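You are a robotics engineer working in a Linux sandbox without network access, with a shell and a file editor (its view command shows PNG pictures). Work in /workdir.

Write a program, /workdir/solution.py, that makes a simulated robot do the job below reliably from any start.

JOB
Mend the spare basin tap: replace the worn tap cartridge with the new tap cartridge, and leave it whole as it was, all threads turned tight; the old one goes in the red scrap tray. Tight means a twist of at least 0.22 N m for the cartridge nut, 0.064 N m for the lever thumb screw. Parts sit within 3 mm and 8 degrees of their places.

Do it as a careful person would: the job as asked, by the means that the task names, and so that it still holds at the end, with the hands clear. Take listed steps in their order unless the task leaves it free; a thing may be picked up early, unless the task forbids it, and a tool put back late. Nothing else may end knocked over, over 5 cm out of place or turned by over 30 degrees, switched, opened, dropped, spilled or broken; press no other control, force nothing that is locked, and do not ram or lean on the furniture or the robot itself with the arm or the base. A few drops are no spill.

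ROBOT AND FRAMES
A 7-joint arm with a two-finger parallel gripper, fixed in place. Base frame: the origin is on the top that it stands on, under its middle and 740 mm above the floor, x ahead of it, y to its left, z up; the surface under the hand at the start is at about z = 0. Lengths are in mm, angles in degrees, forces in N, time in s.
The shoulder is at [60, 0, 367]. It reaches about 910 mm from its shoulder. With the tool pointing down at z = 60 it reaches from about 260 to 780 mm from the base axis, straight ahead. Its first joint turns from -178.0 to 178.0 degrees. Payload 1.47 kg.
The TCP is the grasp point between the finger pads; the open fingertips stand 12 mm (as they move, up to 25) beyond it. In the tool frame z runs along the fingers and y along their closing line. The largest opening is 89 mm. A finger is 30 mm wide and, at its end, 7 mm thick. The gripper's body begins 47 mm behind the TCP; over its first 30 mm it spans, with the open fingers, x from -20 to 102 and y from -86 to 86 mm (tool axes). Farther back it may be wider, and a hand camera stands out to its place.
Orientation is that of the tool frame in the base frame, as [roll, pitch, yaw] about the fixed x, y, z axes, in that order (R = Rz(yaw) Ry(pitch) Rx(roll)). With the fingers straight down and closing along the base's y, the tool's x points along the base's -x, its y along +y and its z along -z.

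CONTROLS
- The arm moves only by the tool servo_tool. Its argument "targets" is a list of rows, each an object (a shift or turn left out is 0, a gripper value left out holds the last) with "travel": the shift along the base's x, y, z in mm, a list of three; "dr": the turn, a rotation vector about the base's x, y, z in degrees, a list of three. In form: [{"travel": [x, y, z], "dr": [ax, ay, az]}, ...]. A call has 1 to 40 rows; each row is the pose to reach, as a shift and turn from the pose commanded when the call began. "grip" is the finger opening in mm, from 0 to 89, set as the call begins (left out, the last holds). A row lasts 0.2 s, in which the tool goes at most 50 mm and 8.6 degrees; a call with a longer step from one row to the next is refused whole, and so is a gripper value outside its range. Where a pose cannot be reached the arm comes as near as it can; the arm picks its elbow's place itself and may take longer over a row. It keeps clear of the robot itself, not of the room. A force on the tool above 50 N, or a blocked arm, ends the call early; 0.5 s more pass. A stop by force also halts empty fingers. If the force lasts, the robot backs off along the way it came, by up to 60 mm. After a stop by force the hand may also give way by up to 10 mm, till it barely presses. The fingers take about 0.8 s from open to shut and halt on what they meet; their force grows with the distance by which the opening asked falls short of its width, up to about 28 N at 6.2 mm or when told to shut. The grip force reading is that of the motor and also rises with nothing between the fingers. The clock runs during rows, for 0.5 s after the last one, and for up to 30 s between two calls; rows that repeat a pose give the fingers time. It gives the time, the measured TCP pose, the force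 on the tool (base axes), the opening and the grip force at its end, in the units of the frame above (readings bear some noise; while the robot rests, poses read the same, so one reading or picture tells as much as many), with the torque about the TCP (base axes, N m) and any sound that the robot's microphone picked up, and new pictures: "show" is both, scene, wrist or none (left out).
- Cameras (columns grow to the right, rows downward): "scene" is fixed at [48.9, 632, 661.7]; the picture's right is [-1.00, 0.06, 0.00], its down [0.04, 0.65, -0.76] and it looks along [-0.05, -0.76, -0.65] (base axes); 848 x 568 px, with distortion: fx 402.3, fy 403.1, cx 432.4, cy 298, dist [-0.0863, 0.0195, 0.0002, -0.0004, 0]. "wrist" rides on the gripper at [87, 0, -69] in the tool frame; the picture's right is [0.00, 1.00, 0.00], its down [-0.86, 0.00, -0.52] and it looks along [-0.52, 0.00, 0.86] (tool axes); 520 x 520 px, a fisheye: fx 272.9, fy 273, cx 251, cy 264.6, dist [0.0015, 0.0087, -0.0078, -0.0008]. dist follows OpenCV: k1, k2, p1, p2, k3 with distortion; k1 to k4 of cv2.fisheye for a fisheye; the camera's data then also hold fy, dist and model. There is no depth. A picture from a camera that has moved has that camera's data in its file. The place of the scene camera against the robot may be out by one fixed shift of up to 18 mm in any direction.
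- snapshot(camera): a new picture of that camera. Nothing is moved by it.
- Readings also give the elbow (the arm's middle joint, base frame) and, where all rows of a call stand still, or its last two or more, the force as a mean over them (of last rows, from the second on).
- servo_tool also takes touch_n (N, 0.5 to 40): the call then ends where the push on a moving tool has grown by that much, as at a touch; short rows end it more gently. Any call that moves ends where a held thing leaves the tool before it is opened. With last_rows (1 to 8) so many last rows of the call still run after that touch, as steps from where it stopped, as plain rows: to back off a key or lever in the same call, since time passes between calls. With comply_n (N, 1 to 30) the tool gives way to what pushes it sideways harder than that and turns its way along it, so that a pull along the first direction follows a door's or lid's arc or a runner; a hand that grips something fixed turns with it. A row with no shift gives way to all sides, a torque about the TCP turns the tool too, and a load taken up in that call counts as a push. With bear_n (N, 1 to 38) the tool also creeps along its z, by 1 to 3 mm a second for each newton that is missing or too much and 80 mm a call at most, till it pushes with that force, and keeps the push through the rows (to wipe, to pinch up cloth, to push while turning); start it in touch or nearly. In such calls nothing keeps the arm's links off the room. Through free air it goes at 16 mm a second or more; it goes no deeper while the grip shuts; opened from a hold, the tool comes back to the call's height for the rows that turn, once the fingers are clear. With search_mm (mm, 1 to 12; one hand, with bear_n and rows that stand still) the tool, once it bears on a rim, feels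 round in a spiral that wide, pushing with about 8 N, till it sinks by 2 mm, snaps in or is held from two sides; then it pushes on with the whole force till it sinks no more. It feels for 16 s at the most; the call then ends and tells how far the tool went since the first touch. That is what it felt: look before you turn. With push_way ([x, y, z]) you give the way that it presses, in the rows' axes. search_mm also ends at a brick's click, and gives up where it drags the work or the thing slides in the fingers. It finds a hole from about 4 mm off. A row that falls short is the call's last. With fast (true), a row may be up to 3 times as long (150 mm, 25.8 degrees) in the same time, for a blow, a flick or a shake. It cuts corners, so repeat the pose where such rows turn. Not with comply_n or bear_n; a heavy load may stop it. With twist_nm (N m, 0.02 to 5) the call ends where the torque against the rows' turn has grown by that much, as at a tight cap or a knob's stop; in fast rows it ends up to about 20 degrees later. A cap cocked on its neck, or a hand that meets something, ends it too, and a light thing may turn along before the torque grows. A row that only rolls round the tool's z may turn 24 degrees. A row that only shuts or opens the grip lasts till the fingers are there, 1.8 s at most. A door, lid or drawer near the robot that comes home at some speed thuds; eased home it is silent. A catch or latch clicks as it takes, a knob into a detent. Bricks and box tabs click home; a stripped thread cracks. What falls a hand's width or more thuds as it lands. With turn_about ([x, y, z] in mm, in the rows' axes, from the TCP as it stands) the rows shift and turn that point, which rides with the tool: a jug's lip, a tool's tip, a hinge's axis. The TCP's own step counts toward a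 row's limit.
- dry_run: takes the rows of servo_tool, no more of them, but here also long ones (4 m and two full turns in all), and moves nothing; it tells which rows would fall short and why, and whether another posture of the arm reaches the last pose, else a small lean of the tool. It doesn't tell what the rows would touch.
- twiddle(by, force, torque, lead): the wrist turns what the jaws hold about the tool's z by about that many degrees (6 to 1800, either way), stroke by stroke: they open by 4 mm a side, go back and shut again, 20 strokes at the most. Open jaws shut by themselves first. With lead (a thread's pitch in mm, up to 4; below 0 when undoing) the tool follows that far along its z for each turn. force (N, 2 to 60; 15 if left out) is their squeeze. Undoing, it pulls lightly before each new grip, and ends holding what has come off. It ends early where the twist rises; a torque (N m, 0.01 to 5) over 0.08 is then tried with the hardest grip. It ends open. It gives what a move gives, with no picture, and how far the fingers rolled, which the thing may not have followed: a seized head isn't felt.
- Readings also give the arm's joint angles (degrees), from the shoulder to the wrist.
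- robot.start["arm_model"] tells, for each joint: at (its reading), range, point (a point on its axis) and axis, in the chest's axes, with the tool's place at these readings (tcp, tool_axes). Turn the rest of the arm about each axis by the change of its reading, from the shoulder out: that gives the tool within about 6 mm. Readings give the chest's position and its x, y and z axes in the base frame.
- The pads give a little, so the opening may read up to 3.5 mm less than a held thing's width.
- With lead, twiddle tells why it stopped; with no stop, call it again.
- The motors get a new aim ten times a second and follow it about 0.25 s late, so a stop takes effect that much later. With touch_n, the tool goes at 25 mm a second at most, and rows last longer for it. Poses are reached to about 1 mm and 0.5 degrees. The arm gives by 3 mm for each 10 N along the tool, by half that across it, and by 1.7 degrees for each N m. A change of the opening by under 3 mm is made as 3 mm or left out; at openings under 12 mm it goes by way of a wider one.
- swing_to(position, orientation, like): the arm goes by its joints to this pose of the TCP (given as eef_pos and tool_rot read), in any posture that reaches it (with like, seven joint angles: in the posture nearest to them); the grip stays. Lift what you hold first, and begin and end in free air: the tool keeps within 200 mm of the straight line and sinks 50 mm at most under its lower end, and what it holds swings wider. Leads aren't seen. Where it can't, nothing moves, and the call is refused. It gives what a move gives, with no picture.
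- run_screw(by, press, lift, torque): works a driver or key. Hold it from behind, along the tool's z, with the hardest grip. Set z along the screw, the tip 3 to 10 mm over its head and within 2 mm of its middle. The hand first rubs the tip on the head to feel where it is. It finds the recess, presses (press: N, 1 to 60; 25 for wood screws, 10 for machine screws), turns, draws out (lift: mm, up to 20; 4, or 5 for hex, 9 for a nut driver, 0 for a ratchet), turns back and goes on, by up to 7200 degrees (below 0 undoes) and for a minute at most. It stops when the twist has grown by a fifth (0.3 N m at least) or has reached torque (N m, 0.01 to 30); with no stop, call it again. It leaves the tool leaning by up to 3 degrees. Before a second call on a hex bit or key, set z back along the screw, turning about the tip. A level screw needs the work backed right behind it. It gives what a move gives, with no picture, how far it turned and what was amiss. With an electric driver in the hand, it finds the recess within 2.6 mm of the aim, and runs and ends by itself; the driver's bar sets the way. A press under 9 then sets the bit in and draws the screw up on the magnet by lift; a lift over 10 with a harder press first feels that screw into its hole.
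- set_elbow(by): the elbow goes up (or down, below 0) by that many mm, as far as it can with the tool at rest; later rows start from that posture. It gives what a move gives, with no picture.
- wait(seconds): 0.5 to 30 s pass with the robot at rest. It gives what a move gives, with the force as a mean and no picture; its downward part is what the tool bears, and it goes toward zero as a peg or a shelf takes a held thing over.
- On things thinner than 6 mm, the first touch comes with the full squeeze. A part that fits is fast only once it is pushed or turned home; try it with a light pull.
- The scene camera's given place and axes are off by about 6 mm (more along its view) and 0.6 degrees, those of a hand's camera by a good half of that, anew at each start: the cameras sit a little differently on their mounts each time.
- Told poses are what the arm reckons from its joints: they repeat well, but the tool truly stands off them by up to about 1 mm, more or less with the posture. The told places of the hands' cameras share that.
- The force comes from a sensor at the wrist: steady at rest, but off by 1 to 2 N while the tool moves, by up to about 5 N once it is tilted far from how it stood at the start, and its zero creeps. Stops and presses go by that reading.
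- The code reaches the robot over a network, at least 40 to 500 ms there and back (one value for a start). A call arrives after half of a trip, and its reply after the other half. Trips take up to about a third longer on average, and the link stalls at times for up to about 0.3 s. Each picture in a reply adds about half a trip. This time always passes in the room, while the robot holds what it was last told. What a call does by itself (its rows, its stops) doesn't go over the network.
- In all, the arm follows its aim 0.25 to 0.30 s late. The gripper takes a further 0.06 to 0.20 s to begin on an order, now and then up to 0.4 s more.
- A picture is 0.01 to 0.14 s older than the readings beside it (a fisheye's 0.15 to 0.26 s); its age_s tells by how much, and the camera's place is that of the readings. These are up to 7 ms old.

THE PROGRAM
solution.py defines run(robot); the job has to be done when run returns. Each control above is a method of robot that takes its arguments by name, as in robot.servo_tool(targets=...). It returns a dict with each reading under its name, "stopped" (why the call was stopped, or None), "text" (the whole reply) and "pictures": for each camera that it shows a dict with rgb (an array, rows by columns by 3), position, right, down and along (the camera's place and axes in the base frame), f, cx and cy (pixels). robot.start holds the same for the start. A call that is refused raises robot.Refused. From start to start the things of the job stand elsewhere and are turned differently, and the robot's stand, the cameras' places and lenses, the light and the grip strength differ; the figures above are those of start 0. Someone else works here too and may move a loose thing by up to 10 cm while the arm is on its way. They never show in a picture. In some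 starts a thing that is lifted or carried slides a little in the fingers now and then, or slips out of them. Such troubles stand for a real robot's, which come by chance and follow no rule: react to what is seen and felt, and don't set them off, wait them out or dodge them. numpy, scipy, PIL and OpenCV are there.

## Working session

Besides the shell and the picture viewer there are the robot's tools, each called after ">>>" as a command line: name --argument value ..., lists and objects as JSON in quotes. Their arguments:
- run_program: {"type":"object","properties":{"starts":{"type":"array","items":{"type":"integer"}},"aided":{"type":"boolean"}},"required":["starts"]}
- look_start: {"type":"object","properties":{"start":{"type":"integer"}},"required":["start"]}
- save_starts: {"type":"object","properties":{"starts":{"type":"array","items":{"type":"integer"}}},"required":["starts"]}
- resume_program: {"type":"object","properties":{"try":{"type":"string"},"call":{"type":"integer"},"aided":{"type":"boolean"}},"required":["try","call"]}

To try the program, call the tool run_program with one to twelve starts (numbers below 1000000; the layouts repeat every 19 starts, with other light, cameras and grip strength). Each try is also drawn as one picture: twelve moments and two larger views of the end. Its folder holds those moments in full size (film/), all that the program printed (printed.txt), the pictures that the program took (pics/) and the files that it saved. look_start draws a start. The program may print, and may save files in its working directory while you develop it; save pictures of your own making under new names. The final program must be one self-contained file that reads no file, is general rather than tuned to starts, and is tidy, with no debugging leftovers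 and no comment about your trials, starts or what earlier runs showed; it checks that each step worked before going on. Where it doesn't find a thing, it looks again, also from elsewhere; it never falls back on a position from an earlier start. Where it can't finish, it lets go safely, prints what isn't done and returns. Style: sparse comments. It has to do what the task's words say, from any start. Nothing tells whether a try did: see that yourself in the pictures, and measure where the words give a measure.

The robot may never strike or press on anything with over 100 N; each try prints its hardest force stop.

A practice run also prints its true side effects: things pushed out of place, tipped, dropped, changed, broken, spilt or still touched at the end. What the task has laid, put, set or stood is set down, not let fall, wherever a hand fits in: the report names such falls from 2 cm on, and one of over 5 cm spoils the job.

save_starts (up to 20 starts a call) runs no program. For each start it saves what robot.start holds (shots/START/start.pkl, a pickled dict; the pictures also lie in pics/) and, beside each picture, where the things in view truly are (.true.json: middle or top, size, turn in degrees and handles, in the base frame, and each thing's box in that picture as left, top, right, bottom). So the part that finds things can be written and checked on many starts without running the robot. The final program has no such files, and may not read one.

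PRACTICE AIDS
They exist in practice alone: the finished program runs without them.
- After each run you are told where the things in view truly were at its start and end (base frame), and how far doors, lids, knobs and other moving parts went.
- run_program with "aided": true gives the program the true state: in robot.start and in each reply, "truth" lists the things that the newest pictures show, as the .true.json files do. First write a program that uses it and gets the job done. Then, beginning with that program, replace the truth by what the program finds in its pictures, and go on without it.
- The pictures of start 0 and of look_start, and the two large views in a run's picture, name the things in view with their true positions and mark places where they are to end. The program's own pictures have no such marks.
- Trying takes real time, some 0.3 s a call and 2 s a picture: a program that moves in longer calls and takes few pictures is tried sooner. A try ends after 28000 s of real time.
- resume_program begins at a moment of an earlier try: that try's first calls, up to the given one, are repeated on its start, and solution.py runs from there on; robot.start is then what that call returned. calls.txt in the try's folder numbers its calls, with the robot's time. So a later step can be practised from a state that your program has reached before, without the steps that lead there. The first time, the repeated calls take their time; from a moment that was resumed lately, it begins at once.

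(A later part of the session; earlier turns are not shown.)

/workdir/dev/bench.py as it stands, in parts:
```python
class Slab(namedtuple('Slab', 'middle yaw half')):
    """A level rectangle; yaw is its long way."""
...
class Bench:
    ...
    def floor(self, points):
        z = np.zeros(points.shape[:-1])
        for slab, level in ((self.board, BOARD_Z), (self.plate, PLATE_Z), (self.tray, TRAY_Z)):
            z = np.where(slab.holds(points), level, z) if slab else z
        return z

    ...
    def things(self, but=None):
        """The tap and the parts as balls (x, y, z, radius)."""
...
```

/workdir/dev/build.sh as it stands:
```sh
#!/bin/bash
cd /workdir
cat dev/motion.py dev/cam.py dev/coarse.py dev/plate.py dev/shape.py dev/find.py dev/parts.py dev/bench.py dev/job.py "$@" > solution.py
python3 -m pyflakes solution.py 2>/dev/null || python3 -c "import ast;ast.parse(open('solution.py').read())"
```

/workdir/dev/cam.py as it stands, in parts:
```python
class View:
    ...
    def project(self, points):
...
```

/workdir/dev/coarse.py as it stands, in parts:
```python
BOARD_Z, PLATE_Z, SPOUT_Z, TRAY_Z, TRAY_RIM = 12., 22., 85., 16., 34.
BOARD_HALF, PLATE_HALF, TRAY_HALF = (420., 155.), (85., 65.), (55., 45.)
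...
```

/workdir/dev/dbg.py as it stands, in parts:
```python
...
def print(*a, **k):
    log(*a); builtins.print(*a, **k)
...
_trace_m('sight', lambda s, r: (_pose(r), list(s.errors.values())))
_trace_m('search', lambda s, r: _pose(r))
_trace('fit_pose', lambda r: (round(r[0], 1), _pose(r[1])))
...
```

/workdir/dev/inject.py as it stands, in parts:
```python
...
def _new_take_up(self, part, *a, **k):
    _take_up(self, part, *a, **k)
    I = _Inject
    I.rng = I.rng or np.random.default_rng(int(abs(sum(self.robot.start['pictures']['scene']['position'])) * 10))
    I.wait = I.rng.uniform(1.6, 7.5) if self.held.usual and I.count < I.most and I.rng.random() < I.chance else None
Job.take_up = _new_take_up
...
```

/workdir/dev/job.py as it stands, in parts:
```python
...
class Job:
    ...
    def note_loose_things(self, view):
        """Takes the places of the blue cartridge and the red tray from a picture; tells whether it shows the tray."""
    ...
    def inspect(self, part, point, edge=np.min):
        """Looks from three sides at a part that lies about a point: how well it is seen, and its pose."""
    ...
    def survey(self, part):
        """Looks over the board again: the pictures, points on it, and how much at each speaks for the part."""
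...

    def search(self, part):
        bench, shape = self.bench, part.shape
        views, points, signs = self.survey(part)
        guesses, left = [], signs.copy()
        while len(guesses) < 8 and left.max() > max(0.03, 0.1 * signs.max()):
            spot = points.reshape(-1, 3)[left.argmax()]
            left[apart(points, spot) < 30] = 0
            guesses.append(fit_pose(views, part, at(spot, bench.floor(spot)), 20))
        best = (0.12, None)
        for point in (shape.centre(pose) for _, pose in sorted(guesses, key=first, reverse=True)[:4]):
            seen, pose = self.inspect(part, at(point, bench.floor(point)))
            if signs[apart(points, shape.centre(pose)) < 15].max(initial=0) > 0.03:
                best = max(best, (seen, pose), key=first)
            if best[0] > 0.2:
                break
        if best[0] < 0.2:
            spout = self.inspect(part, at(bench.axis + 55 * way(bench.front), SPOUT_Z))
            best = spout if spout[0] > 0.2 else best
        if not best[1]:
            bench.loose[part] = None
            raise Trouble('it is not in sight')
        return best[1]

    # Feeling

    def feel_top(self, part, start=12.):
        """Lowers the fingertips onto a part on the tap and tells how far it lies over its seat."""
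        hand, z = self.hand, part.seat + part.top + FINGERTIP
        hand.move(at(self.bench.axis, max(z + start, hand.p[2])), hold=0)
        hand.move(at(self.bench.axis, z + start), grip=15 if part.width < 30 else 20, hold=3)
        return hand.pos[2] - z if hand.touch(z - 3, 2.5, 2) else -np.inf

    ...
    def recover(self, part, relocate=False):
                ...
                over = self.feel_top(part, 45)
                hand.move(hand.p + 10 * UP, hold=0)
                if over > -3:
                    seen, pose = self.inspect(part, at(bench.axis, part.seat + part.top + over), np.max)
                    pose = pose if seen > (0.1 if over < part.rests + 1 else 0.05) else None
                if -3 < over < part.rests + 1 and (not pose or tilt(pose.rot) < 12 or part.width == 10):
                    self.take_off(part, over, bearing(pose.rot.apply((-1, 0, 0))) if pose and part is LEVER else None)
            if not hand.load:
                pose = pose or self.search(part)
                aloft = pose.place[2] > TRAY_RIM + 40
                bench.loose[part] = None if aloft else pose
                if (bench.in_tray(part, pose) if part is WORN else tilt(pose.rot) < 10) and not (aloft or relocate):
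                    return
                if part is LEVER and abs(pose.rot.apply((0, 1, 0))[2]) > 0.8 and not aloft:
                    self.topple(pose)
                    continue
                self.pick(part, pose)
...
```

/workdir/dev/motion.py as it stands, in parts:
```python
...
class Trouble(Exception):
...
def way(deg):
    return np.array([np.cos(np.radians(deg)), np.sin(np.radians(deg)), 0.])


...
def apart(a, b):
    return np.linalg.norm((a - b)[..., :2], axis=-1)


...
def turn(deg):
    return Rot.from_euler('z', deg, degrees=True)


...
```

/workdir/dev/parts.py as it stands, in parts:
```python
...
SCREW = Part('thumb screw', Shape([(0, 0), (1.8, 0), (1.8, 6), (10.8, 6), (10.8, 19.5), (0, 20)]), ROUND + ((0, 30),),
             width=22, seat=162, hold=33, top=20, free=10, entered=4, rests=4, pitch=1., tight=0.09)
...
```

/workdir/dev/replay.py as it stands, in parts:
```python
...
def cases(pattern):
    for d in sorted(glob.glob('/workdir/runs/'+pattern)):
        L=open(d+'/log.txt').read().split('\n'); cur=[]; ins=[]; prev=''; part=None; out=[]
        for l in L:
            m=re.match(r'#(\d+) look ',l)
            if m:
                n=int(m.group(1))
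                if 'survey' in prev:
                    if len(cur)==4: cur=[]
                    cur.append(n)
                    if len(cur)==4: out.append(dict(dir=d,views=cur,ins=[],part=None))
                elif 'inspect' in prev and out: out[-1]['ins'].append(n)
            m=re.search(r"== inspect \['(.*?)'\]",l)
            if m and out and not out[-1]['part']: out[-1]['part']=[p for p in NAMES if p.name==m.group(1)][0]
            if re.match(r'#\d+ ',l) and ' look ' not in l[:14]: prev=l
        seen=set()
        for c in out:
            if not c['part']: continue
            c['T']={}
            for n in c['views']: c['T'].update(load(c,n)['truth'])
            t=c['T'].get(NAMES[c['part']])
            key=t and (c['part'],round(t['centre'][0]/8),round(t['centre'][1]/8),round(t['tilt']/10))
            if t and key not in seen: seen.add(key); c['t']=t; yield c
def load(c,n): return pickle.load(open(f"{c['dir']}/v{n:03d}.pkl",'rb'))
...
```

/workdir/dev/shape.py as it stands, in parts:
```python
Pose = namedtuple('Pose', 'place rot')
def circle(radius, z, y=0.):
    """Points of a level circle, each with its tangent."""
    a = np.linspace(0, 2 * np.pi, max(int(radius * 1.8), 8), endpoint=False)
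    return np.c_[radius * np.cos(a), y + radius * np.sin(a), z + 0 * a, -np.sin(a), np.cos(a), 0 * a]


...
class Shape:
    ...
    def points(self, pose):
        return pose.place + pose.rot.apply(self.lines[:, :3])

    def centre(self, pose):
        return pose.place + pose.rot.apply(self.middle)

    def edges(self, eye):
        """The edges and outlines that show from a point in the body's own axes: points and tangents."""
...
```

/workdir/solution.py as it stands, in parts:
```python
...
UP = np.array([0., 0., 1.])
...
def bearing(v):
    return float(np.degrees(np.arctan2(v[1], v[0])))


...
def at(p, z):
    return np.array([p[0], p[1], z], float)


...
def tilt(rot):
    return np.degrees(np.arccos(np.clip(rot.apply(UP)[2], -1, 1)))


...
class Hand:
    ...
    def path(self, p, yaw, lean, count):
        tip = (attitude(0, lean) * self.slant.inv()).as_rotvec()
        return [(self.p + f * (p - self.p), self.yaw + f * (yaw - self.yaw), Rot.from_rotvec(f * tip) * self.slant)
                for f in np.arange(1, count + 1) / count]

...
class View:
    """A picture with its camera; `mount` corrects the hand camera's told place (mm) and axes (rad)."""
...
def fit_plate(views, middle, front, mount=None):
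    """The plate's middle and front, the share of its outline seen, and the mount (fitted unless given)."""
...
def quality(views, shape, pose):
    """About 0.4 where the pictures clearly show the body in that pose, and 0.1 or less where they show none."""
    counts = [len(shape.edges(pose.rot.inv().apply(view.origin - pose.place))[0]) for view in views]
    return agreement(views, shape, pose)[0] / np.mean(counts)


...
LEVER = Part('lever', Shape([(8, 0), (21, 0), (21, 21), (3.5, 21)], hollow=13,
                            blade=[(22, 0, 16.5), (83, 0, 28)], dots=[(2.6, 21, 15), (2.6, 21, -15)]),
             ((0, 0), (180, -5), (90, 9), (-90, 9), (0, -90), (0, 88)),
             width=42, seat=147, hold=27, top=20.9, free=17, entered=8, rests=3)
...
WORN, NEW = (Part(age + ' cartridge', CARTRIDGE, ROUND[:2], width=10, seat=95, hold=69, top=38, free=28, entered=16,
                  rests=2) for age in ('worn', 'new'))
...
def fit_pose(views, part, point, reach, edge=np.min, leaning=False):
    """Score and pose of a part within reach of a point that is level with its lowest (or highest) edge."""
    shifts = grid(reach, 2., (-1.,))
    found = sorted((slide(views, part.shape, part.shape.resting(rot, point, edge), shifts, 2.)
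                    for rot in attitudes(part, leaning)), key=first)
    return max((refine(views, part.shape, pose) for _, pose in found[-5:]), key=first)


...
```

View /tmp/m98.png

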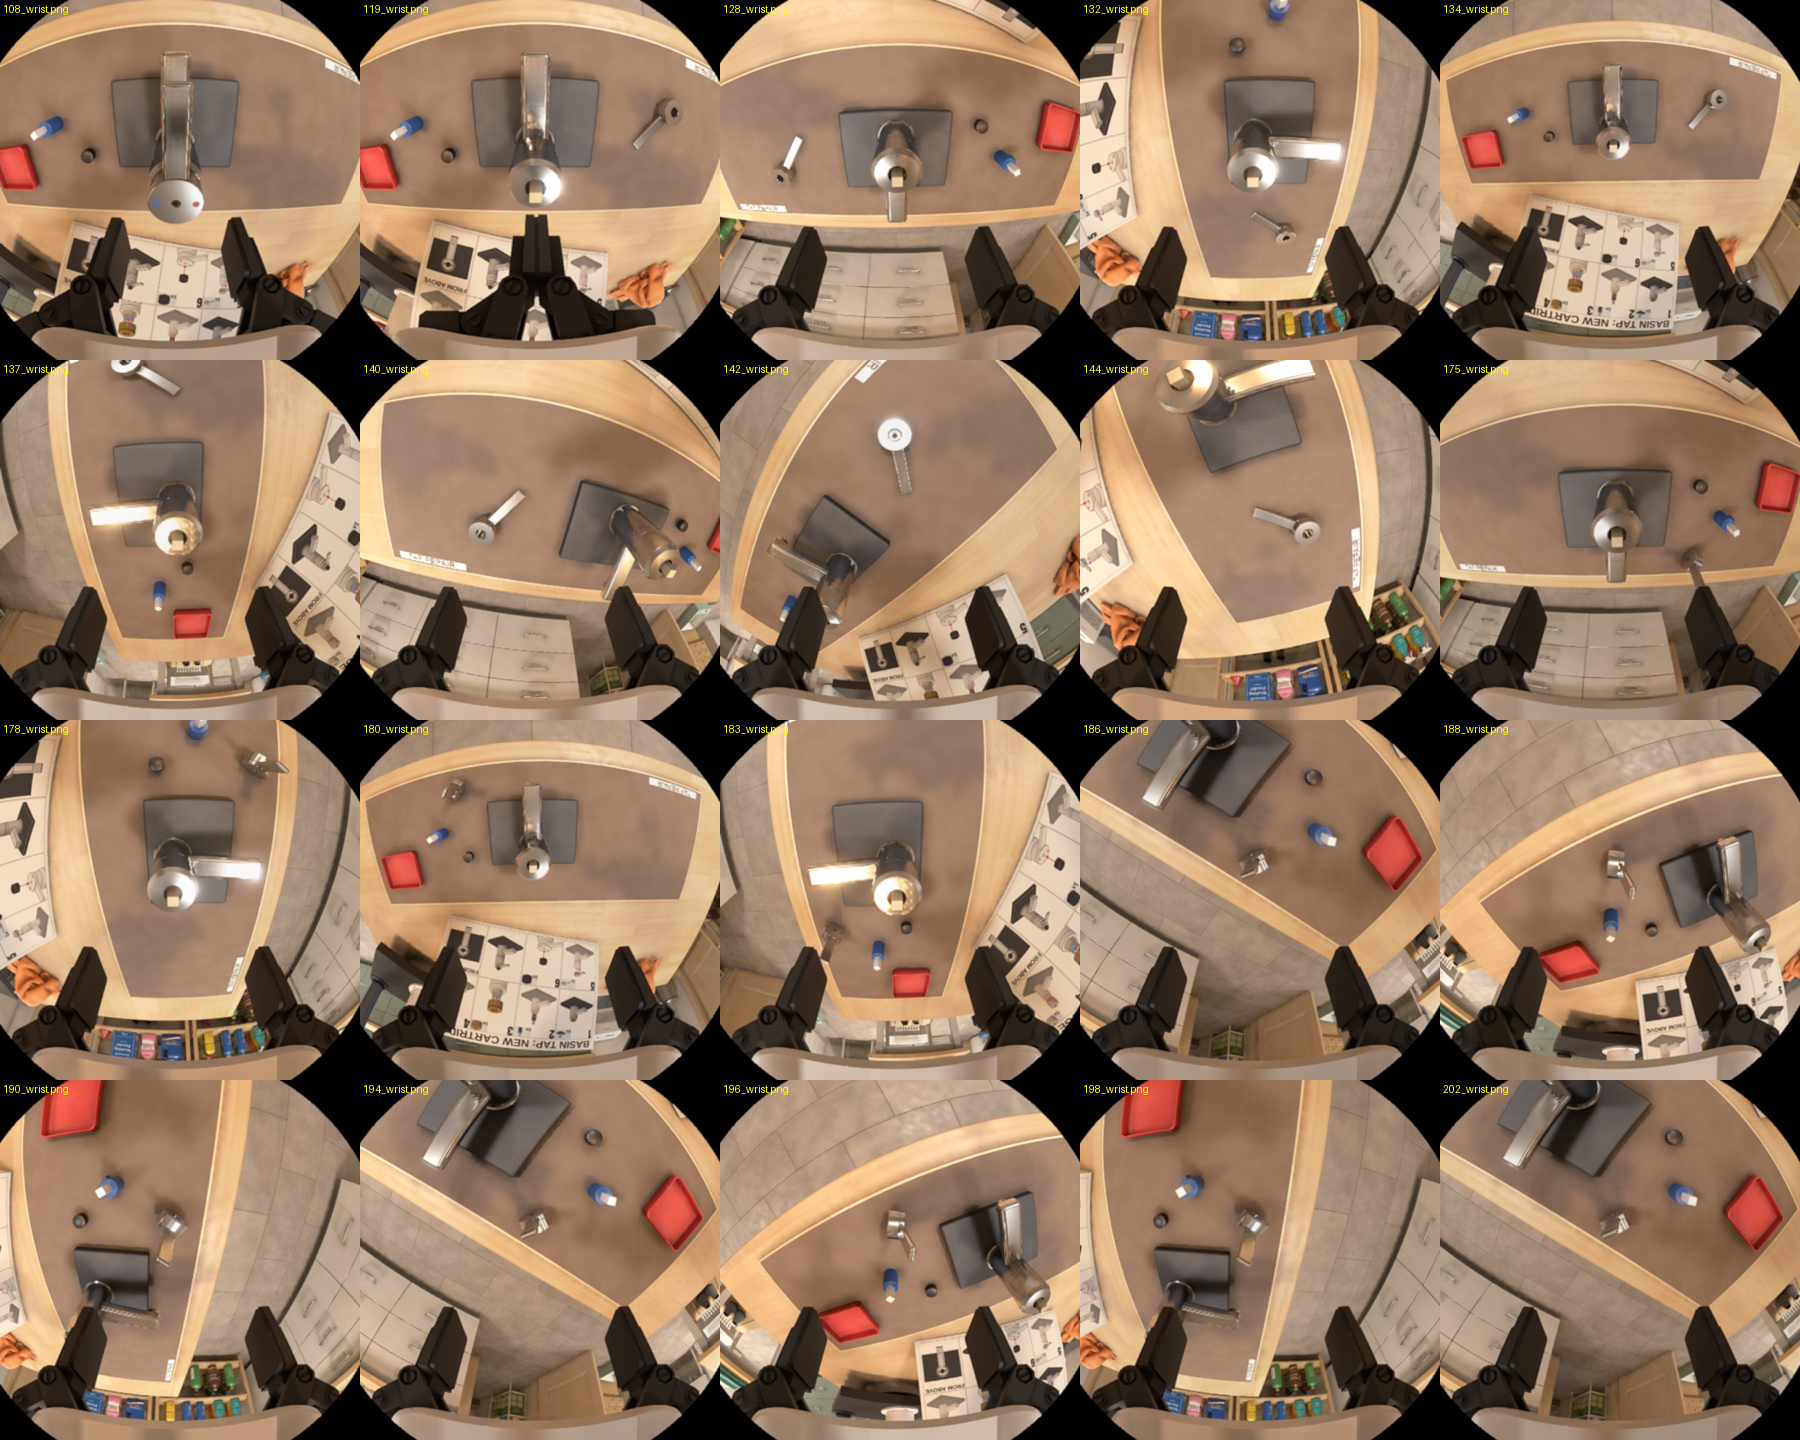

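```bash
cd /workdir; cat runs/028_start98/pics/186_wrist.json | head -c 900; echo; cat > dev/u1.py <<'E'
import sys, json, time, numpy as np
from PIL import Image
sys.path.insert(0,'/workdir')
exec(open('/workdir/solution.py').read())
np.set_printoptions(precision=2, suppress=True)
D='/workdir/runs/028_start98/pics/'
def pic(n):
    d=json.load(open(D+'%03d_wrist.json'%n)); d['rgb']=np.array(Image.open(D+'%03d_wrist.png'%n).convert('RGB')); return d
views=[View(pic(n)) for n in (6,10,14,17,19,22)]
middle, front, share, mount = fit_plate(views, np.array([657.,63.,0]), 45.)
print(middle, front, share, mount)
def P(p): return f'{p.place} tilt {tilt(p.rot):.0f} axis {bearing(p.rot.apply(UP)):.0f} nose {p.rot.apply((1,0,0))}'
E
cat > /tmp/a.py <<'E'
exec(open('/workdir/dev/u1.py').read())
for ns in ((186,188,190),(194,196,198),(202,204,206),(210,212,214),(218,220,222)):
    vs=[View(pic(n),mount) for n in ns]
    print(ns,[np.round(v.origin) for v in vs], np.mean([v.origin for v in vs],0))
    c=np.mean([v.origin for v in vs],0)
    t=time.time()
    s,p=fit_pose(vs,LEVER,at(c,12),26)
    print(s,P(p),quality(vs,LEVER.shape,p),time.time()-t)
E
python3 /tmp/a.py
```

```text
{"position": [613.8, 147.3, 287.1], "right": [-0.9866, 0.1631, 0.0031], "down": [0.1409, 0.8427, 0.5196], "along": [0.0821, 0.5132, -0.8544], "f": 272.9, "cx": 251.0, "cy": 264.6, "fy": 273.0, "dist": [0.0015, 0.0087, -0.0078, -0.0008], "model": "fisheye", "age_s": 0.203}
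[659.5   63.56   0.  ] 45.02309848094382 0.6805555555555556 [-0.7  -4.07  7.21 -0.   -0.   -0.  ]
(186, 188, 190) [array([615., 147., 279.]), array([708., 264., 280.]), array([560., 288., 279.])] [627.58 232.93 279.15]
7.946467631019263 [623.76 240.96  27.24] tilt 90 axis -76 nose [0.   0.01 1.  ] 0.060048873786039764 6.308653116226196
(194, 196, 198) [array([614., 148., 280.]), array([708., 264., 280.]), array([560., 287., 279.])] [627.59 232.99 279.52]
8.875590601300022 [623.75 240.78  27.29] tilt 90 axis -76 nose [0.   0.01 1.  ] 0.06709245431908181 5.428655385971069
(202, 204, 206) [array([614., 148., 280.]), array([709., 265., 280.]), array([560., 288., 279.])] [627.55 233.72 279.25]
8.30662469616791 [622.85 241.06  27.9 ] tilt 90 axis -76 nose [-0.  0.  1.] 0.06273673222427448 6.0302512645721436
(210, 212, 214) [array([640., 238., 279.]), array([721., 365., 280.]), array([571., 371., 279.])] [644.31 324.81 279.29]
8.176967693658154 [629.72 321.1   28.29] tilt 88 axis -139 nose [-0.65  0.75 -0.14] 0.06072005713112491 5.716508865356445
(218, 220, 222) [array([648.,   4., 279.]), array([766.,  96., 280.]), array([628., 153., 279.])] [680.38  84.29 279.42]
14.144196711390409 [652.58  76.34  37.14] tilt 101 axis -40 nose [ 0.63  0.77 -0.05] 0.107456132985384 6.4202752113342285
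```

```bash
cd /workdir; cat >> dev/u1.py <<'E'
def overlay(vs, shape, pose, size=70, k=6):
    out=[]
    for v in vs:
        c=v.project(shape.points(pose)).mean(0).astype(int)
        pad=cv2.copyMakeBorder(v.rgb.astype(np.uint8),size,size,size,size,cv2.BORDER_CONSTANT)
        im=cv2.resize(pad[c[1]+size//2:c[1]+size//2+size, c[0]+size//2:c[0]+size//2+size],None,fx=k,fy=k,interpolation=cv2.INTER_CUBIC)
        raw=im.copy()
        pts,_=shape.edges(pose.rot.inv().apply(v.origin-pose.place))
        for q in v.project(pose.place+pose.rot.apply(pts)):
            q=(q-(c+size//2-size)+0.5)*k
            cv2.circle(im,(int(q[0]),int(q[1])),2,(0,255,0),-1)
        out.append(np.vstack([raw,im]))
    return np.hstack(out)
E
cat > /tmp/a.py <<'E'
exec(open('/workdir/dev/u1.py').read())
vs=[View(pic(n),mount) for n in (186,188,190)]
s,p=fit_pose(vs,LEVER,np.array([627,233,12.]),26)
print([quality([v],LEVER.shape,p) for v in vs])
Image.fromarray(overlay(vs,LEVER.shape,p,100,5)).save('/tmp/o.png')
E
python3 /tmp/a.py
```

```text
[659.5   63.56   0.  ] 45.02309848094382 0.6805555555555556 [-0.7  -4.07  7.21 -0.   -0.   -0.  ]
[np.float64(0.04266751036636734), np.float64(0.11073474392541023), np.float64(0.028343627134977848)]
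```

View /tmp/o.png

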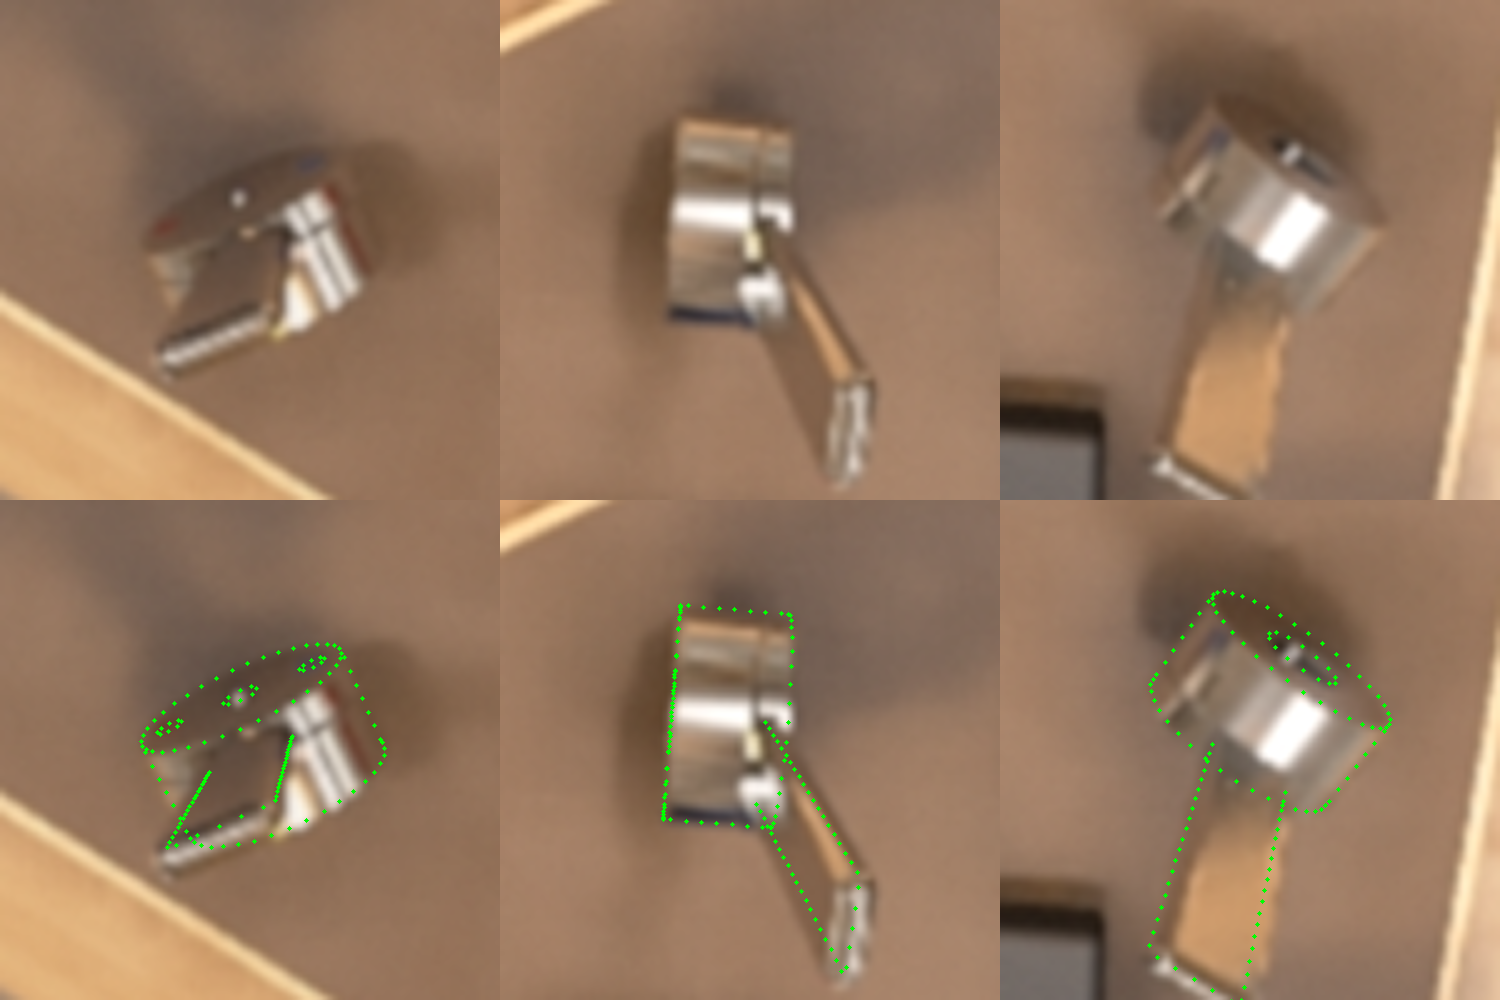

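```bash
cd /workdir; cat > /tmp/a.py <<'E'
exec(open('/workdir/dev/u1.py').read())
class R:
    start=dict(eef_pos=[0,0,300],tool_rot=[180,0,180],opening=88)
    start['joint angles']=[0]*7
j=Job(R()); b=j.bench; j.mount=mount
b.board=Slab(np.array([651,57,12.]),-45.,BOARD_HALF)
b.plate,b.axis=Slab(middle,front-90,PLATE_HALF),middle-25*way(front)
old=[View(pic(n),mount) for n in (10,14,17,19,22)]
j.overviews=[((),v) for v in old]
for v in old: j.note_loose_things(v)
j.things_at_first=b.things()
b.loose[SCREW]=Pose(np.array([531,128,12.]),turn(0)); b.loose[LEVER]=None
for ns in ((128,132,134,137),(175,178,180,183),(234,237,240,242),(293,296,298,300)):
    it=iter(ns); j.look_from=lambda *a,**k: View(pic(next(it)),mount)
    views,points,signs=j.survey(LEVER)
    left=signs.copy(); print(ns)
    for _ in range(6):
        spot=points.reshape(-1,3)[left.argmax()]; v=left.max()
        left[apart(points,spot)<30]=0
        s,p=fit_pose(views,LEVER,at(spot,b.floor(spot)),20)
        print('  ',spot,'%.3f'%v,'%.1f'%s,P(p),'%.3f'%quality(views,LEVER.shape,p))
E
time python3 /tmp/a.py; grep -h "== inspect" runs/02[1-5]*/log.txt | sed 's/np.float64//' | awk '{print $3,$4,$5,$6}' | head -0; grep -h "== inspect \['lever" runs/02[1-5]*/log.txt | sed 's/np.float64//; s/   == inspect//' | cut -c1-110 | head -90
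```

```text
[659.5   63.56   0.  ] 45.02309848094382 0.6805555555555556 [-0.7  -4.07  7.21 -0.   -0.   -0.  ]
(128, 132, 134, 137)
   [817.88 -53.31  22.5 ] 1.079 28.2 [838.86 -60.2   32.3 ] tilt 176 axis 150 nose [-0.98 -0.18  0.06] 0.219
   [789.59 -64.62  22.5 ] 0.756 9.6 [773.96 -80.26  32.67] tilt 102 axis 100 nose [ 0.98  0.14 -0.16] 0.070
   [847.58 -57.55  22.5 ] 0.738 28.3 [839.4  -60.28  31.6 ] tilt 176 axis 167 nose [-0.98 -0.17  0.07] 0.220
   [758.48 -67.45  22.5 ] 0.570 8.8 [771.42 -80.6   33.13] tilt 101 axis 100 nose [ 0.98  0.15 -0.13] 0.064
   [836.26 -29.27  22.5 ] 0.315 28.0 [838.68 -60.15  32.86] tilt 176 axis 148 nose [-0.98 -0.18  0.05] 0.217
   [829.19 -81.59  22.5 ] 0.292 28.2 [839.02 -60.33  32.  ] tilt 176 axis 150 nose [-0.98 -0.18  0.06] 0.219
(175, 178, 180, 183)
   [628.37 223.88  22.5 ] 0.756 9.9 [623.82 243.45  27.87] tilt 90 axis -77 nose [-0.  0.  1.] 0.071
   [624.13 253.58  22.5 ] 0.476 9.9 [623.73 243.5   27.87] tilt 90 axis -77 nose [-0.  0.  1.] 0.071
   [598.67 228.12  22.5 ] 0.370 1.8 [620.1  238.14  32.35] tilt 89 axis -61 nose [-0.02  0.    1.  ] 0.013
   [600.09 314.39  22.5 ] 0.318 4.8 [628.53 318.48  29.54] tilt 104 axis -131 nose [ 0.77 -0.59 -0.22] 0.034
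   [641.1  290.35  22.5 ] 0.268 6.4 [631.56 266.13  18.59] tilt 78 axis 40 nose [ 0.66 -0.71 -0.25] 0.049
   [646.76 199.84  22.5 ] 0.251 2.4 [625.08 209.26  28.57] tilt 78 axis 85 nose [ 0.02 -0.21  0.98] 0.018
(234, 237, 240, 242)
   [628.37 223.88  22.5 ] 0.752 10.1 [623.44 243.28  28.15] tilt 90 axis -75 nose [-0.01 -0.    1.  ] 0.073
   [624.13 253.58  22.5 ] 0.468 10.1 [623.37 243.13  28.5 ] tilt 90 axis -75 nose [-0.01 -0.    1.  ] 0.072
   [598.67 228.12  22.5 ] 0.377 10.1 [623.28 243.06  28.63] tilt 90 axis -76 nose [-0. -0.  1.] 0.072
   [600.09 314.39  22.5 ] 0.338 5.0 [628.51 317.38  30.9 ] tilt 104 axis -131 nose [ 0.78 -0.59 -0.22] 0.036
   [641.1  290.35  22.5 ] 0.275 8.4 [630.85 264.3   16.67] tilt 69 axis 38 nose [ 0.67 -0.7  -0.26] 0.064
   [646.76 199.84  22.5 ] 0.243 4.8 [623.93 214.4   22.41] tilt 75 axis 84 nose [ 0.03 -0.26  0.96] 0.037
(293, 296, 298, 300)
   [628.37 223.88  22.5 ] 0.747 10.5 [623.43 243.65  28.24] tilt 90 axis -76 nose [-0.01 -0.01  1.  ] 0.076
   [624.13 253.58  22.5 ] 0.472 10.5 [623.55 243.7   28.19] tilt 90 axis -76 nose [-0.01 -0.01  1.  ] 0.076
   [598.67 228.12  22.5 ] 0.378 10.4 [623.41 243.54  28.13] tilt 90 axis -76 nose [-0.01 -0.    1.  ] 0.075
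   [600.09 314.39  22.5 ] 0.322 4.6 [627.99 318.23  30.76] tilt 104 axis -130 nose [ 0.78 -0.59 -0.21] 0.027
   [641.1  287.52  22.5 ] 0.271 7.6 [619.96 280.49  14.77] tilt 70 axis 35 nose [ 0.62 -0.76 -0.19] 0.058
   [646.76 199.84  22.5 ] 0.245 4.1 [623.87 214.73  22.26] tilt 75 axis 83 nose [ 0.03 -0.26  0.96] 0.031
 ['lever'] ((0.2731261505554766), '[ 708.64 -164.36   12.19] tilt 1 axis 82 x 45.2') cpu 5.2
 ['lever'] ((0.3461146213800747), '[281.03 555.25  12.42] tilt 1 axis 150 x 85.3') cpu 5.3
 ['lever'] ((0.2960657831337002), '[442.13 210.25  35.08] tilt 174 axis 176 x -133.6') cpu 4.7
 ['lever'] ((0.26515244757474027), '[478.99 243.26  35.33] tilt 173 axis -141 x -166.8') cpu 4.7
 ['lever'] ((0.2500030278297274), '[513.33 280.23  35.61] tilt 172 axis 159 x -163.0') cpu 4.3
 ['lever'] ((0.24606417209589126), '[518.39 275.23  35.69] tilt 172 axis -141 x -171.1') cpu 4.1
 ['lever'] ((0.25808412825846194), '[518.79 273.61  35.24] tilt 173 axis 166 x -169.7') cpu 4.9
 ['lever'] ((0.3151987854693326), '[463.84 302.24  34.54] tilt 176 axis -123 x -135.6') cpu 4.8
 ['lever'] ((0.3057187385652779), '[484.3  307.3   35.66] tilt 172 axis -131 x -146.2') cpu 5.1
 ['lever'] ((0.2635105491700618), '[431.05 179.2   36.39] tilt 170 axis 151 x -162.4') cpu 5.2
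 ['lever'] ((0.27761588836213974), '[473.   250.96  35.35] tilt 173 axis -149 x -167.1') cpu 5.1
 ['lever'] ((0.31395604691535794), '[490.48 358.54  34.87] tilt 175 axis -129 x -136.1') cpu 5.0
 ['lever'] ((0.30181542836077674), '[690.18 -72.69  36.2 ] tilt 170 axis -177 x 163.4') cpu 5.5
 ['lever'] ((0.27629455965227356), '[429.87 178.85  35.57] tilt 172 axis 165 x -163.3') cpu 5.6
 ['lever'] ((0.3227599309146663), '[422.25 243.12  35.19] tilt 176 axis -162 x -136.0') cpu 5.2
 ['lever'] ((0.2690651992240159), '[561.92 288.98  35.67] tilt 172 axis 168 x -132.9') cpu 5.1
 ['lever'] ((0.3153620615833774), '[456.18 391.78  35.62] tilt 172 axis 176 x -166.3') cpu 4.9
 ['lever'] ((0.20758722048771774), '[696.24 153.44  32.83] tilt 84 axis 156 x -112.9') cpu 36.1
 ['lever'] ((0.2758445488812543), '[702.58 142.    21.35] tilt 7 axis 114 x -142.3') cpu 5.3
 ['lever'] ((0.17796985094460444), '[570.48  47.91 145.3 ] tilt 1 axis -151 x 46.1') cpu 35.0
 ['lever'] ((0.3594276639859519), '[462.92 155.65  12.23] tilt 1 axis 177 x 44.0') cpu 5.3
 ['lever'] ((0.28835737969553943), '[502.42 -12.17  35.48] tilt 173 axis -86 x -103.7') cpu 4.5
 ['lever'] ((0.3060983228454864), '[436.25 113.76  35.19] tilt 174 axis -150 x -164.8') cpu 4.3
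 ['lever'] ((0.2945941939621719), '[463.69 157.03  35.76] tilt 172 axis -168 x -163.2') cpu 5.2
 ['lever'] ((0.26388477600550286), '[506.22 200.99  35.43] tilt 173 axis -149 x -164.8') cpu 5.0
 ['lever'] ((0.24972277858310965), '[548.35 229.17  35.65] tilt 172 axis -140 x -164.9') cpu 4.9
 ['lever'] ((0.26251700779642795), '[505.13 256.95  35.31] tilt 173 axis 171 x -161.0') cpu 5.1
 ['lever'] ((0.29109065817079766), '[464.04 156.65  35.6 ] tilt 172 axis -119 x -166.9') cpu 5.2
 ['lever'] ((0.31035379343032204), '[429.11 106.39  34.95] tilt 174 axis -131 x -164.3') cpu 5.1
 ['lever'] ((0.24786568582063753), '[506.4  199.96  35.49] tilt 173 axis -139 x -164.9') cpu 5.9
 ['lever'] ((0.3217397182274229), '[455.97 234.47  35.13] tilt 174 axis -130 x -134.7') cpu 5.3
 ['lever'] ((0.25210335265435135), '[547.76 229.4   35.26] tilt 173 axis -143 x -164.4') cpu 5.6
 ['lever'] ((0.05838910109812775), '[567.98  51.07 150.78] tilt 149 axis -55 x 60.4') cpu 39.0
 ['lever'] ((0.20539850594200254), '[601.4   12.71  44.7 ] tilt 175 axis -98 x -52.7') cpu 6.9
 ['lever'] ((0.34866020994559527), '[551.35 239.97  12.52] tilt 1 axis 116 x 116.0') cpu 6.4
 ['lever'] ((0.09672255838148361), '[423.52 -85.12  36.1 ] tilt 86 axis 29 x -59.8') cpu 36.6
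 ['lever'] ((0.08509612944078723), '[285.28  38.3   33.85] tilt 92 axis 49 x 139.6') cpu 35.9
 ['lever'] ((0.08948561036641059), '[423.94 -85.81  34.09] tilt 84 axis 29 x -59.5') cpu 39.4
 ['lever'] ((0.09141876243953682), '[422.73 -85.77  39.64] tilt 90 axis 31 x -58.8') cpu 37.0
 ['lever'] ((0.09690145442815133), '[440.21 -72.75  32.95] tilt 91 axis -145 x 124.5') cpu 33.6
 ['lever'] ((0.0848678336209313), '[434.69 -75.78  32.79] tilt 82 axis -153 x 118.9') cpu 29.9
 ['lever'] ((0.08866704858449194), '[422.13 -84.23  34.98] tilt 87 axis 29 x -60.0') cpu 33.3
 ['lever'] ((0.08595975426212965), '[422.84 -85.68  32.21] tilt 86 axis 31 x -58.5') cpu 32.9
 ['lever'] ((0.08465791033817031), '[424.04 -85.59  32.79] tilt 86 axis 30 x -59.7') cpu 34.0
 ['lever'] ((0.09187296751490734), '[423.07 -85.34  38.72] tilt 90 axis 31 x -59.1') cpu 31.7
 ['lever'] ((0.09115796022980212), '[423.7  -85.58  41.26] tilt 89 axis 29 x -60.4') cpu 32.0
 ['lever'] ((0.14970443227095773), '[366.31 -97.67  20.79] tilt 82 axis -130 x -38.1') cpu 32.1
 ['lever'] ((0.09034589653147741), '[423.49 -86.31  37.43] tilt 87 axis 30 x -59.6') cpu 30.7
 ['lever'] ((0.08515636356829125), '[435.95 -76.6   32.78] tilt 82 axis -152 x 119.2') cpu 31.0
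 ['lever'] ((0.08763793999891141), '[422.73 -85.25  36.19] tilt 88 axis 29 x -60.3') cpu 31.5
 ['lever'] ((0.07788061358824601), '[603.93 202.43  34.5 ] tilt 92 axis -140 x 129.3') cpu 32.6
 ['lever'] ((0.0926524160059186), '[437.54 -74.99  32.83] tilt 84 axis -148 x 122.9') cpu 36.6
 ['lever'] ((0.08705462657696751), '[395.55 -68.14  45.31] tilt 99 axis 49 x 141.4') cpu 35.5
 ['lever'] ((0.0881125158756981), '[423.46 -85.45  37.15] tilt 88 axis 30 x -59.7') cpu 38.9
 ['lever'] ((0.09176542038901737), '[436.01 -75.71  32.84] tilt 83 axis -152 x 119.6') cpu 38.8
 ['lever'] ((0.08823512281159479), '[423.13 -86.2   39.74] tilt 87 axis 29 x -59.9') cpu 33.9
 ['lever'] ((0.09031439994998691), '[422.36 -84.69  36.3 ] tilt 88 axis 29 x -60.2') cpu 38.3
 ['lever'] ((0.08373221382303786), '[437.81 -75.36  32.74] tilt 82 axis -150 x 120.9') cpu 34.4
 ['lever'] ((0.09206490475362827), '[423.07 -85.13  39.4 ] tilt 89 axis 29 x -60.2') cpu 37.8
 ['lever'] ((0.1352717820227451), '[433.64 596.27  18.77] tilt 19 axis 120 x 139.3') cpu 38.3
 ['lever'] ((0.1298369882179106), '[434.29 596.99  18.47] tilt 18 axis 128 x 139.3') cpu 35.6
 ['lever'] ((0.06493714301112866), '[409.28 641.85  32.96] tilt 89 axis 79 x -11.0') cpu 34.4
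 ['lever'] ((0.061763078617411794), '[413.24 639.46  32.94] tilt 94 axis 81 x -9.7') cpu 29.2
 ['lever'] ((0.31759866708971385), '[364.92 558.15  12.44] tilt 1 axis -179 x 124.5') cpu 4.5
 ['lever'] ((0.347770545016347), '[366.83 452.09  12.23] tilt 1 axis -51 x 90.0') cpu 6.6
 ['lever'] ((0.3415301791377292), '[391.69 133.45  12.23] tilt 1 axis -87 x 46.0') cpu 6.9
 ['lever'] ((0.31910804384852265), '[335.39  66.87  12.44] tilt 1 axis 71 x 40.3') cpu 6.0
 ['lever'] ((0.32205264654346655), '[607.24 -60.27  12.39] tilt 1 axis 28 x 55.0') cpu 5.4
 ['lever'] ((0.15434576854136117), '[607.48 137.61  33.53] tilt 92 axis -78 x 11.7') cpu 38.8
 ['lever'] ((0.16015053997324014), '[607.13 137.51  33.76] tilt 92 axis -78 x 12.0') cpu 36.3
 ['lever'] ((0.16854679495674493), '[606.7  137.51  33.93] tilt 93 axis -78 x 12.0') cpu 35.2
 ['lever'] ((0.16759254928779344), '[607.35 136.24  32.95] tilt 87 axis -77 x 12.7') cpu 38.6
 ['lever'] ((0.08013475314042753), '[652.39  -8.54  42.99] tilt 89 axis -31 x 59.3') cpu 38.8
 ['lever'] ((0.3341543637839583), '[608.38 164.04  12.47] tilt 1 axis 109 x -19.9') cpu 5.7
 ['lever'] ((0.04317192586076894), '[643.49 -14.47 165.63] tilt 91 axis 53 x 143.2') cpu 40.0
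 ['lever'] ((0.06996286056045913), '[699.48 125.95  32.92] tilt 89 axis 50 x 140.2') cpu 35.9
 ['lever'] ((0.07413531070205481), '[703.06 126.21  40.94] tilt 93 axis 53 x 143.9') cpu 37.4
 ['lever'] ((0.09802804204127173), '[480.95 154.96  40.15] tilt 90 axis 60 x 150.0') cpu 37.3
 ['lever'] ((0.07293793666504965), '[718.11 158.38  43.49] tilt 93 axis -140 x 129.2') cpu 37.9
 ['lever'] ((0.09502229588550791), '[651.79  -7.28  42.99] tilt 88 axis -31 x 58.8') cpu 42.8
 ['lever'] ((0.03907995829491684), '[643.08 -14.42 165.2 ] tilt 89 axis 49 x -40.8') cpu 38.8
 ['lever'] ((0.06977144820317027), '[739.41  86.56  33.67] tilt 92 axis 50 x 139.9') cpu 43.8
 ['lever'] ((0.07030073643207957), '[834.92  44.61  33.45] tilt 91 axis -132 x -41.8') cpu 38.2
 ['lever'] ((0.055651801102185816), '[589.77  70.05  45.95] tilt 99 axis -50 x -141.9') cpu 38.9
 ['lever'] ((0.07991443077486891), '[688.92 188.02  41.56] tilt 93 axis -140 x 129.3') cpu 40.8
 ['lever'] ((0.09338355561634469), '[650.01  -7.57  42.99] tilt 88 axis -29 x 60.9') cpu 37.4
 ['lever'] ((0.038213707466639046), '[643.81 -15.07 165.04] tilt 89 axis 49 x -40.8') cpu 41.5
 ['lever'] ((0.07858452820502698), '[750.71  75.32  33.82] tilt 92 axis 50 x 140.0') cpu 45.4
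 ['lever'] ((0.07811821765302535), '[692.9  184.2   43.13] tilt 93 axis -139 x 129.8') cpu 39.7
 ['lever'] ((0.07151540347725448), '[837.27  42.26  33.56] tilt 92 axis -132 x -41.8') cpu 37.4
real	2m9.425s
user	2m11.059s
sys	0m0.498s
```

```bash
cd /workdir; python3 - <<'E'
p='/workdir/dev/job.py'
s=open(p).read()
old=s[s.index("    def search(self, part):"):s.index("    # Feeling")]
new='''    def as_left(self, part):
        """The pose of a part that was left half turned over, if it is still seen so, even faintly."""
        left, shape = self.bench.loose[part], part.shape
        if left and tilt(left.rot) > 10:
            seen, pose = self.inspect(part, at(shape.centre(left), self.bench.floor(shape.centre(left))))
            axes = np.eye(3) if part is LEVER else UP
            alike = np.abs(pose.rot.apply(axes) - left.rot.apply(axes)).max() < 0.35
            if seen > 0.03 and alike and apart(shape.centre(pose), shape.centre(left)) < 12:
                return pose

    def search(self, part):
        bench, shape = self.bench, part.shape
        views, points, signs = self.survey(part)
        guesses, left = [], signs.copy()
        while len(guesses) < 8 and left.max() > max(0.03, 0.1 * signs.max()):
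            spot = points.reshape(-1, 3)[left.argmax()]
            left[apart(points, spot) < 30] = 0
            guesses.append(fit_pose(views, part, at(spot, bench.floor(spot)), 20))
        best = (0.13, None)
        for point in (shape.centre(pose) for _, pose in sorted(guesses, key=first, reverse=True)[:4]):
            seen, pose = self.inspect(part, at(point, bench.floor(point)))
            sign = signs[apart(points, shape.centre(pose)) < 15].max(initial=0)
            if sign > 0.03:
                if seen > 0.2:
                    return pose
                best = max(best, (seen * (1 + 2 * sign), pose), key=first)  # chrome may mirror the board
        seen, pose = self.inspect(part, at(bench.axis + 55 * way(bench.front), SPOUT_Z))
        if seen > 0.2:
            return pose
        if not best[1]:
            bench.loose[part] = None
            raise Trouble('it is not in sight')
        return best[1]

'''
s=s.replace(old,new)
old="pose = pose or self.search(part)"
assert old in s
s=s.replace(old,"pose = pose or self.as_left(part) or self.search(part)")
open(p,'w').write(s)
E
python3 - <<'E'
import json
print(json.load(open('/workdir/runs/028_start98/pics/000_scene.json'))['position'])
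E
sed -i "s/_trace_m('search', lambda s, r: _pose(r))/_trace_m('search', lambda s, r: _pose(r)); _trace_m('as_left', lambda s, r: _pose(r))/" dev/dbg.py
for s in 105 106 107; do echo == $s; grep -c snapshot runs/028_start$s/calls.txt; grep -c dry_run runs/028_start$s/calls.txt;  done; grep -c snapshot runs/028_start99/calls.txt
```

```text
[219.5, 487.1, 817.2]
== 105
58
0
== 106
44
0
== 107
76
2
34
```

```bash
cd /workdir; python3 - <<'E'
p='/workdir/dev/job.py'
s=open(p).read()
old=s[s.index("    def as_left(self, part):"):s.index("    def search(self, part):")]
new='''    def as_left(self, part):
        """The pose of a part that is seen, even faintly, as the hand has just left it, or None."""
        left, centre, axes = self.bench.loose[part], part.shape.centre, np.eye(3) if part is LEVER else UP
        seen, pose = self.inspect(part, at(centre(left), self.bench.floor(centre(left))))
        alike = np.abs(pose.rot.apply(axes) - left.rot.apply(axes)).max() < 0.35
        return pose if seen > 0.03 and alike and apart(centre(pose), centre(left)) < 12 else None

'''
s=s.replace(old,new)
old="pose = pose or self.as_left(part) or self.search(part)"
assert old in s
s=s.replace(old,"pose = pose or (stage and self.as_left(part)) or self.search(part)")
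old='''        for _ in range(6):
            pose = None
'''
assert old in s
s=s.replace(old,'''        for stage in range(6):
            pose = None
''')
open(p,'w').write(s)
s=open('/workdir/dev/inject.py').read()
old="    I.wait = I.rng.uniform(1.6, 7.5) if self.held.usual and I.count < I.most and I.rng.random() < I.chance else None"
assert old in s
s=s.replace(old,"""    plain = abs(self.robot.start['pictures']['scene']['position'][2] - 817.2) < 0.2
    chance = 0 if plain else 0.8 if part is LEVER else 0 if part is WORN else 0.12
    I.wait = I.rng.uniform(3.2, 7.5) if self.held.usual and I.count < 2 and I.rng.random() < chance else None""")
open('/workdir/dev/inject2.py','w').write(s)
E
dev/build.sh; awk 'length>120{print FILENAME": "FNR": "length}' solution.py; dev/build.sh dev/dbg.py dev/inject2.py
```

```text
(no output)
```

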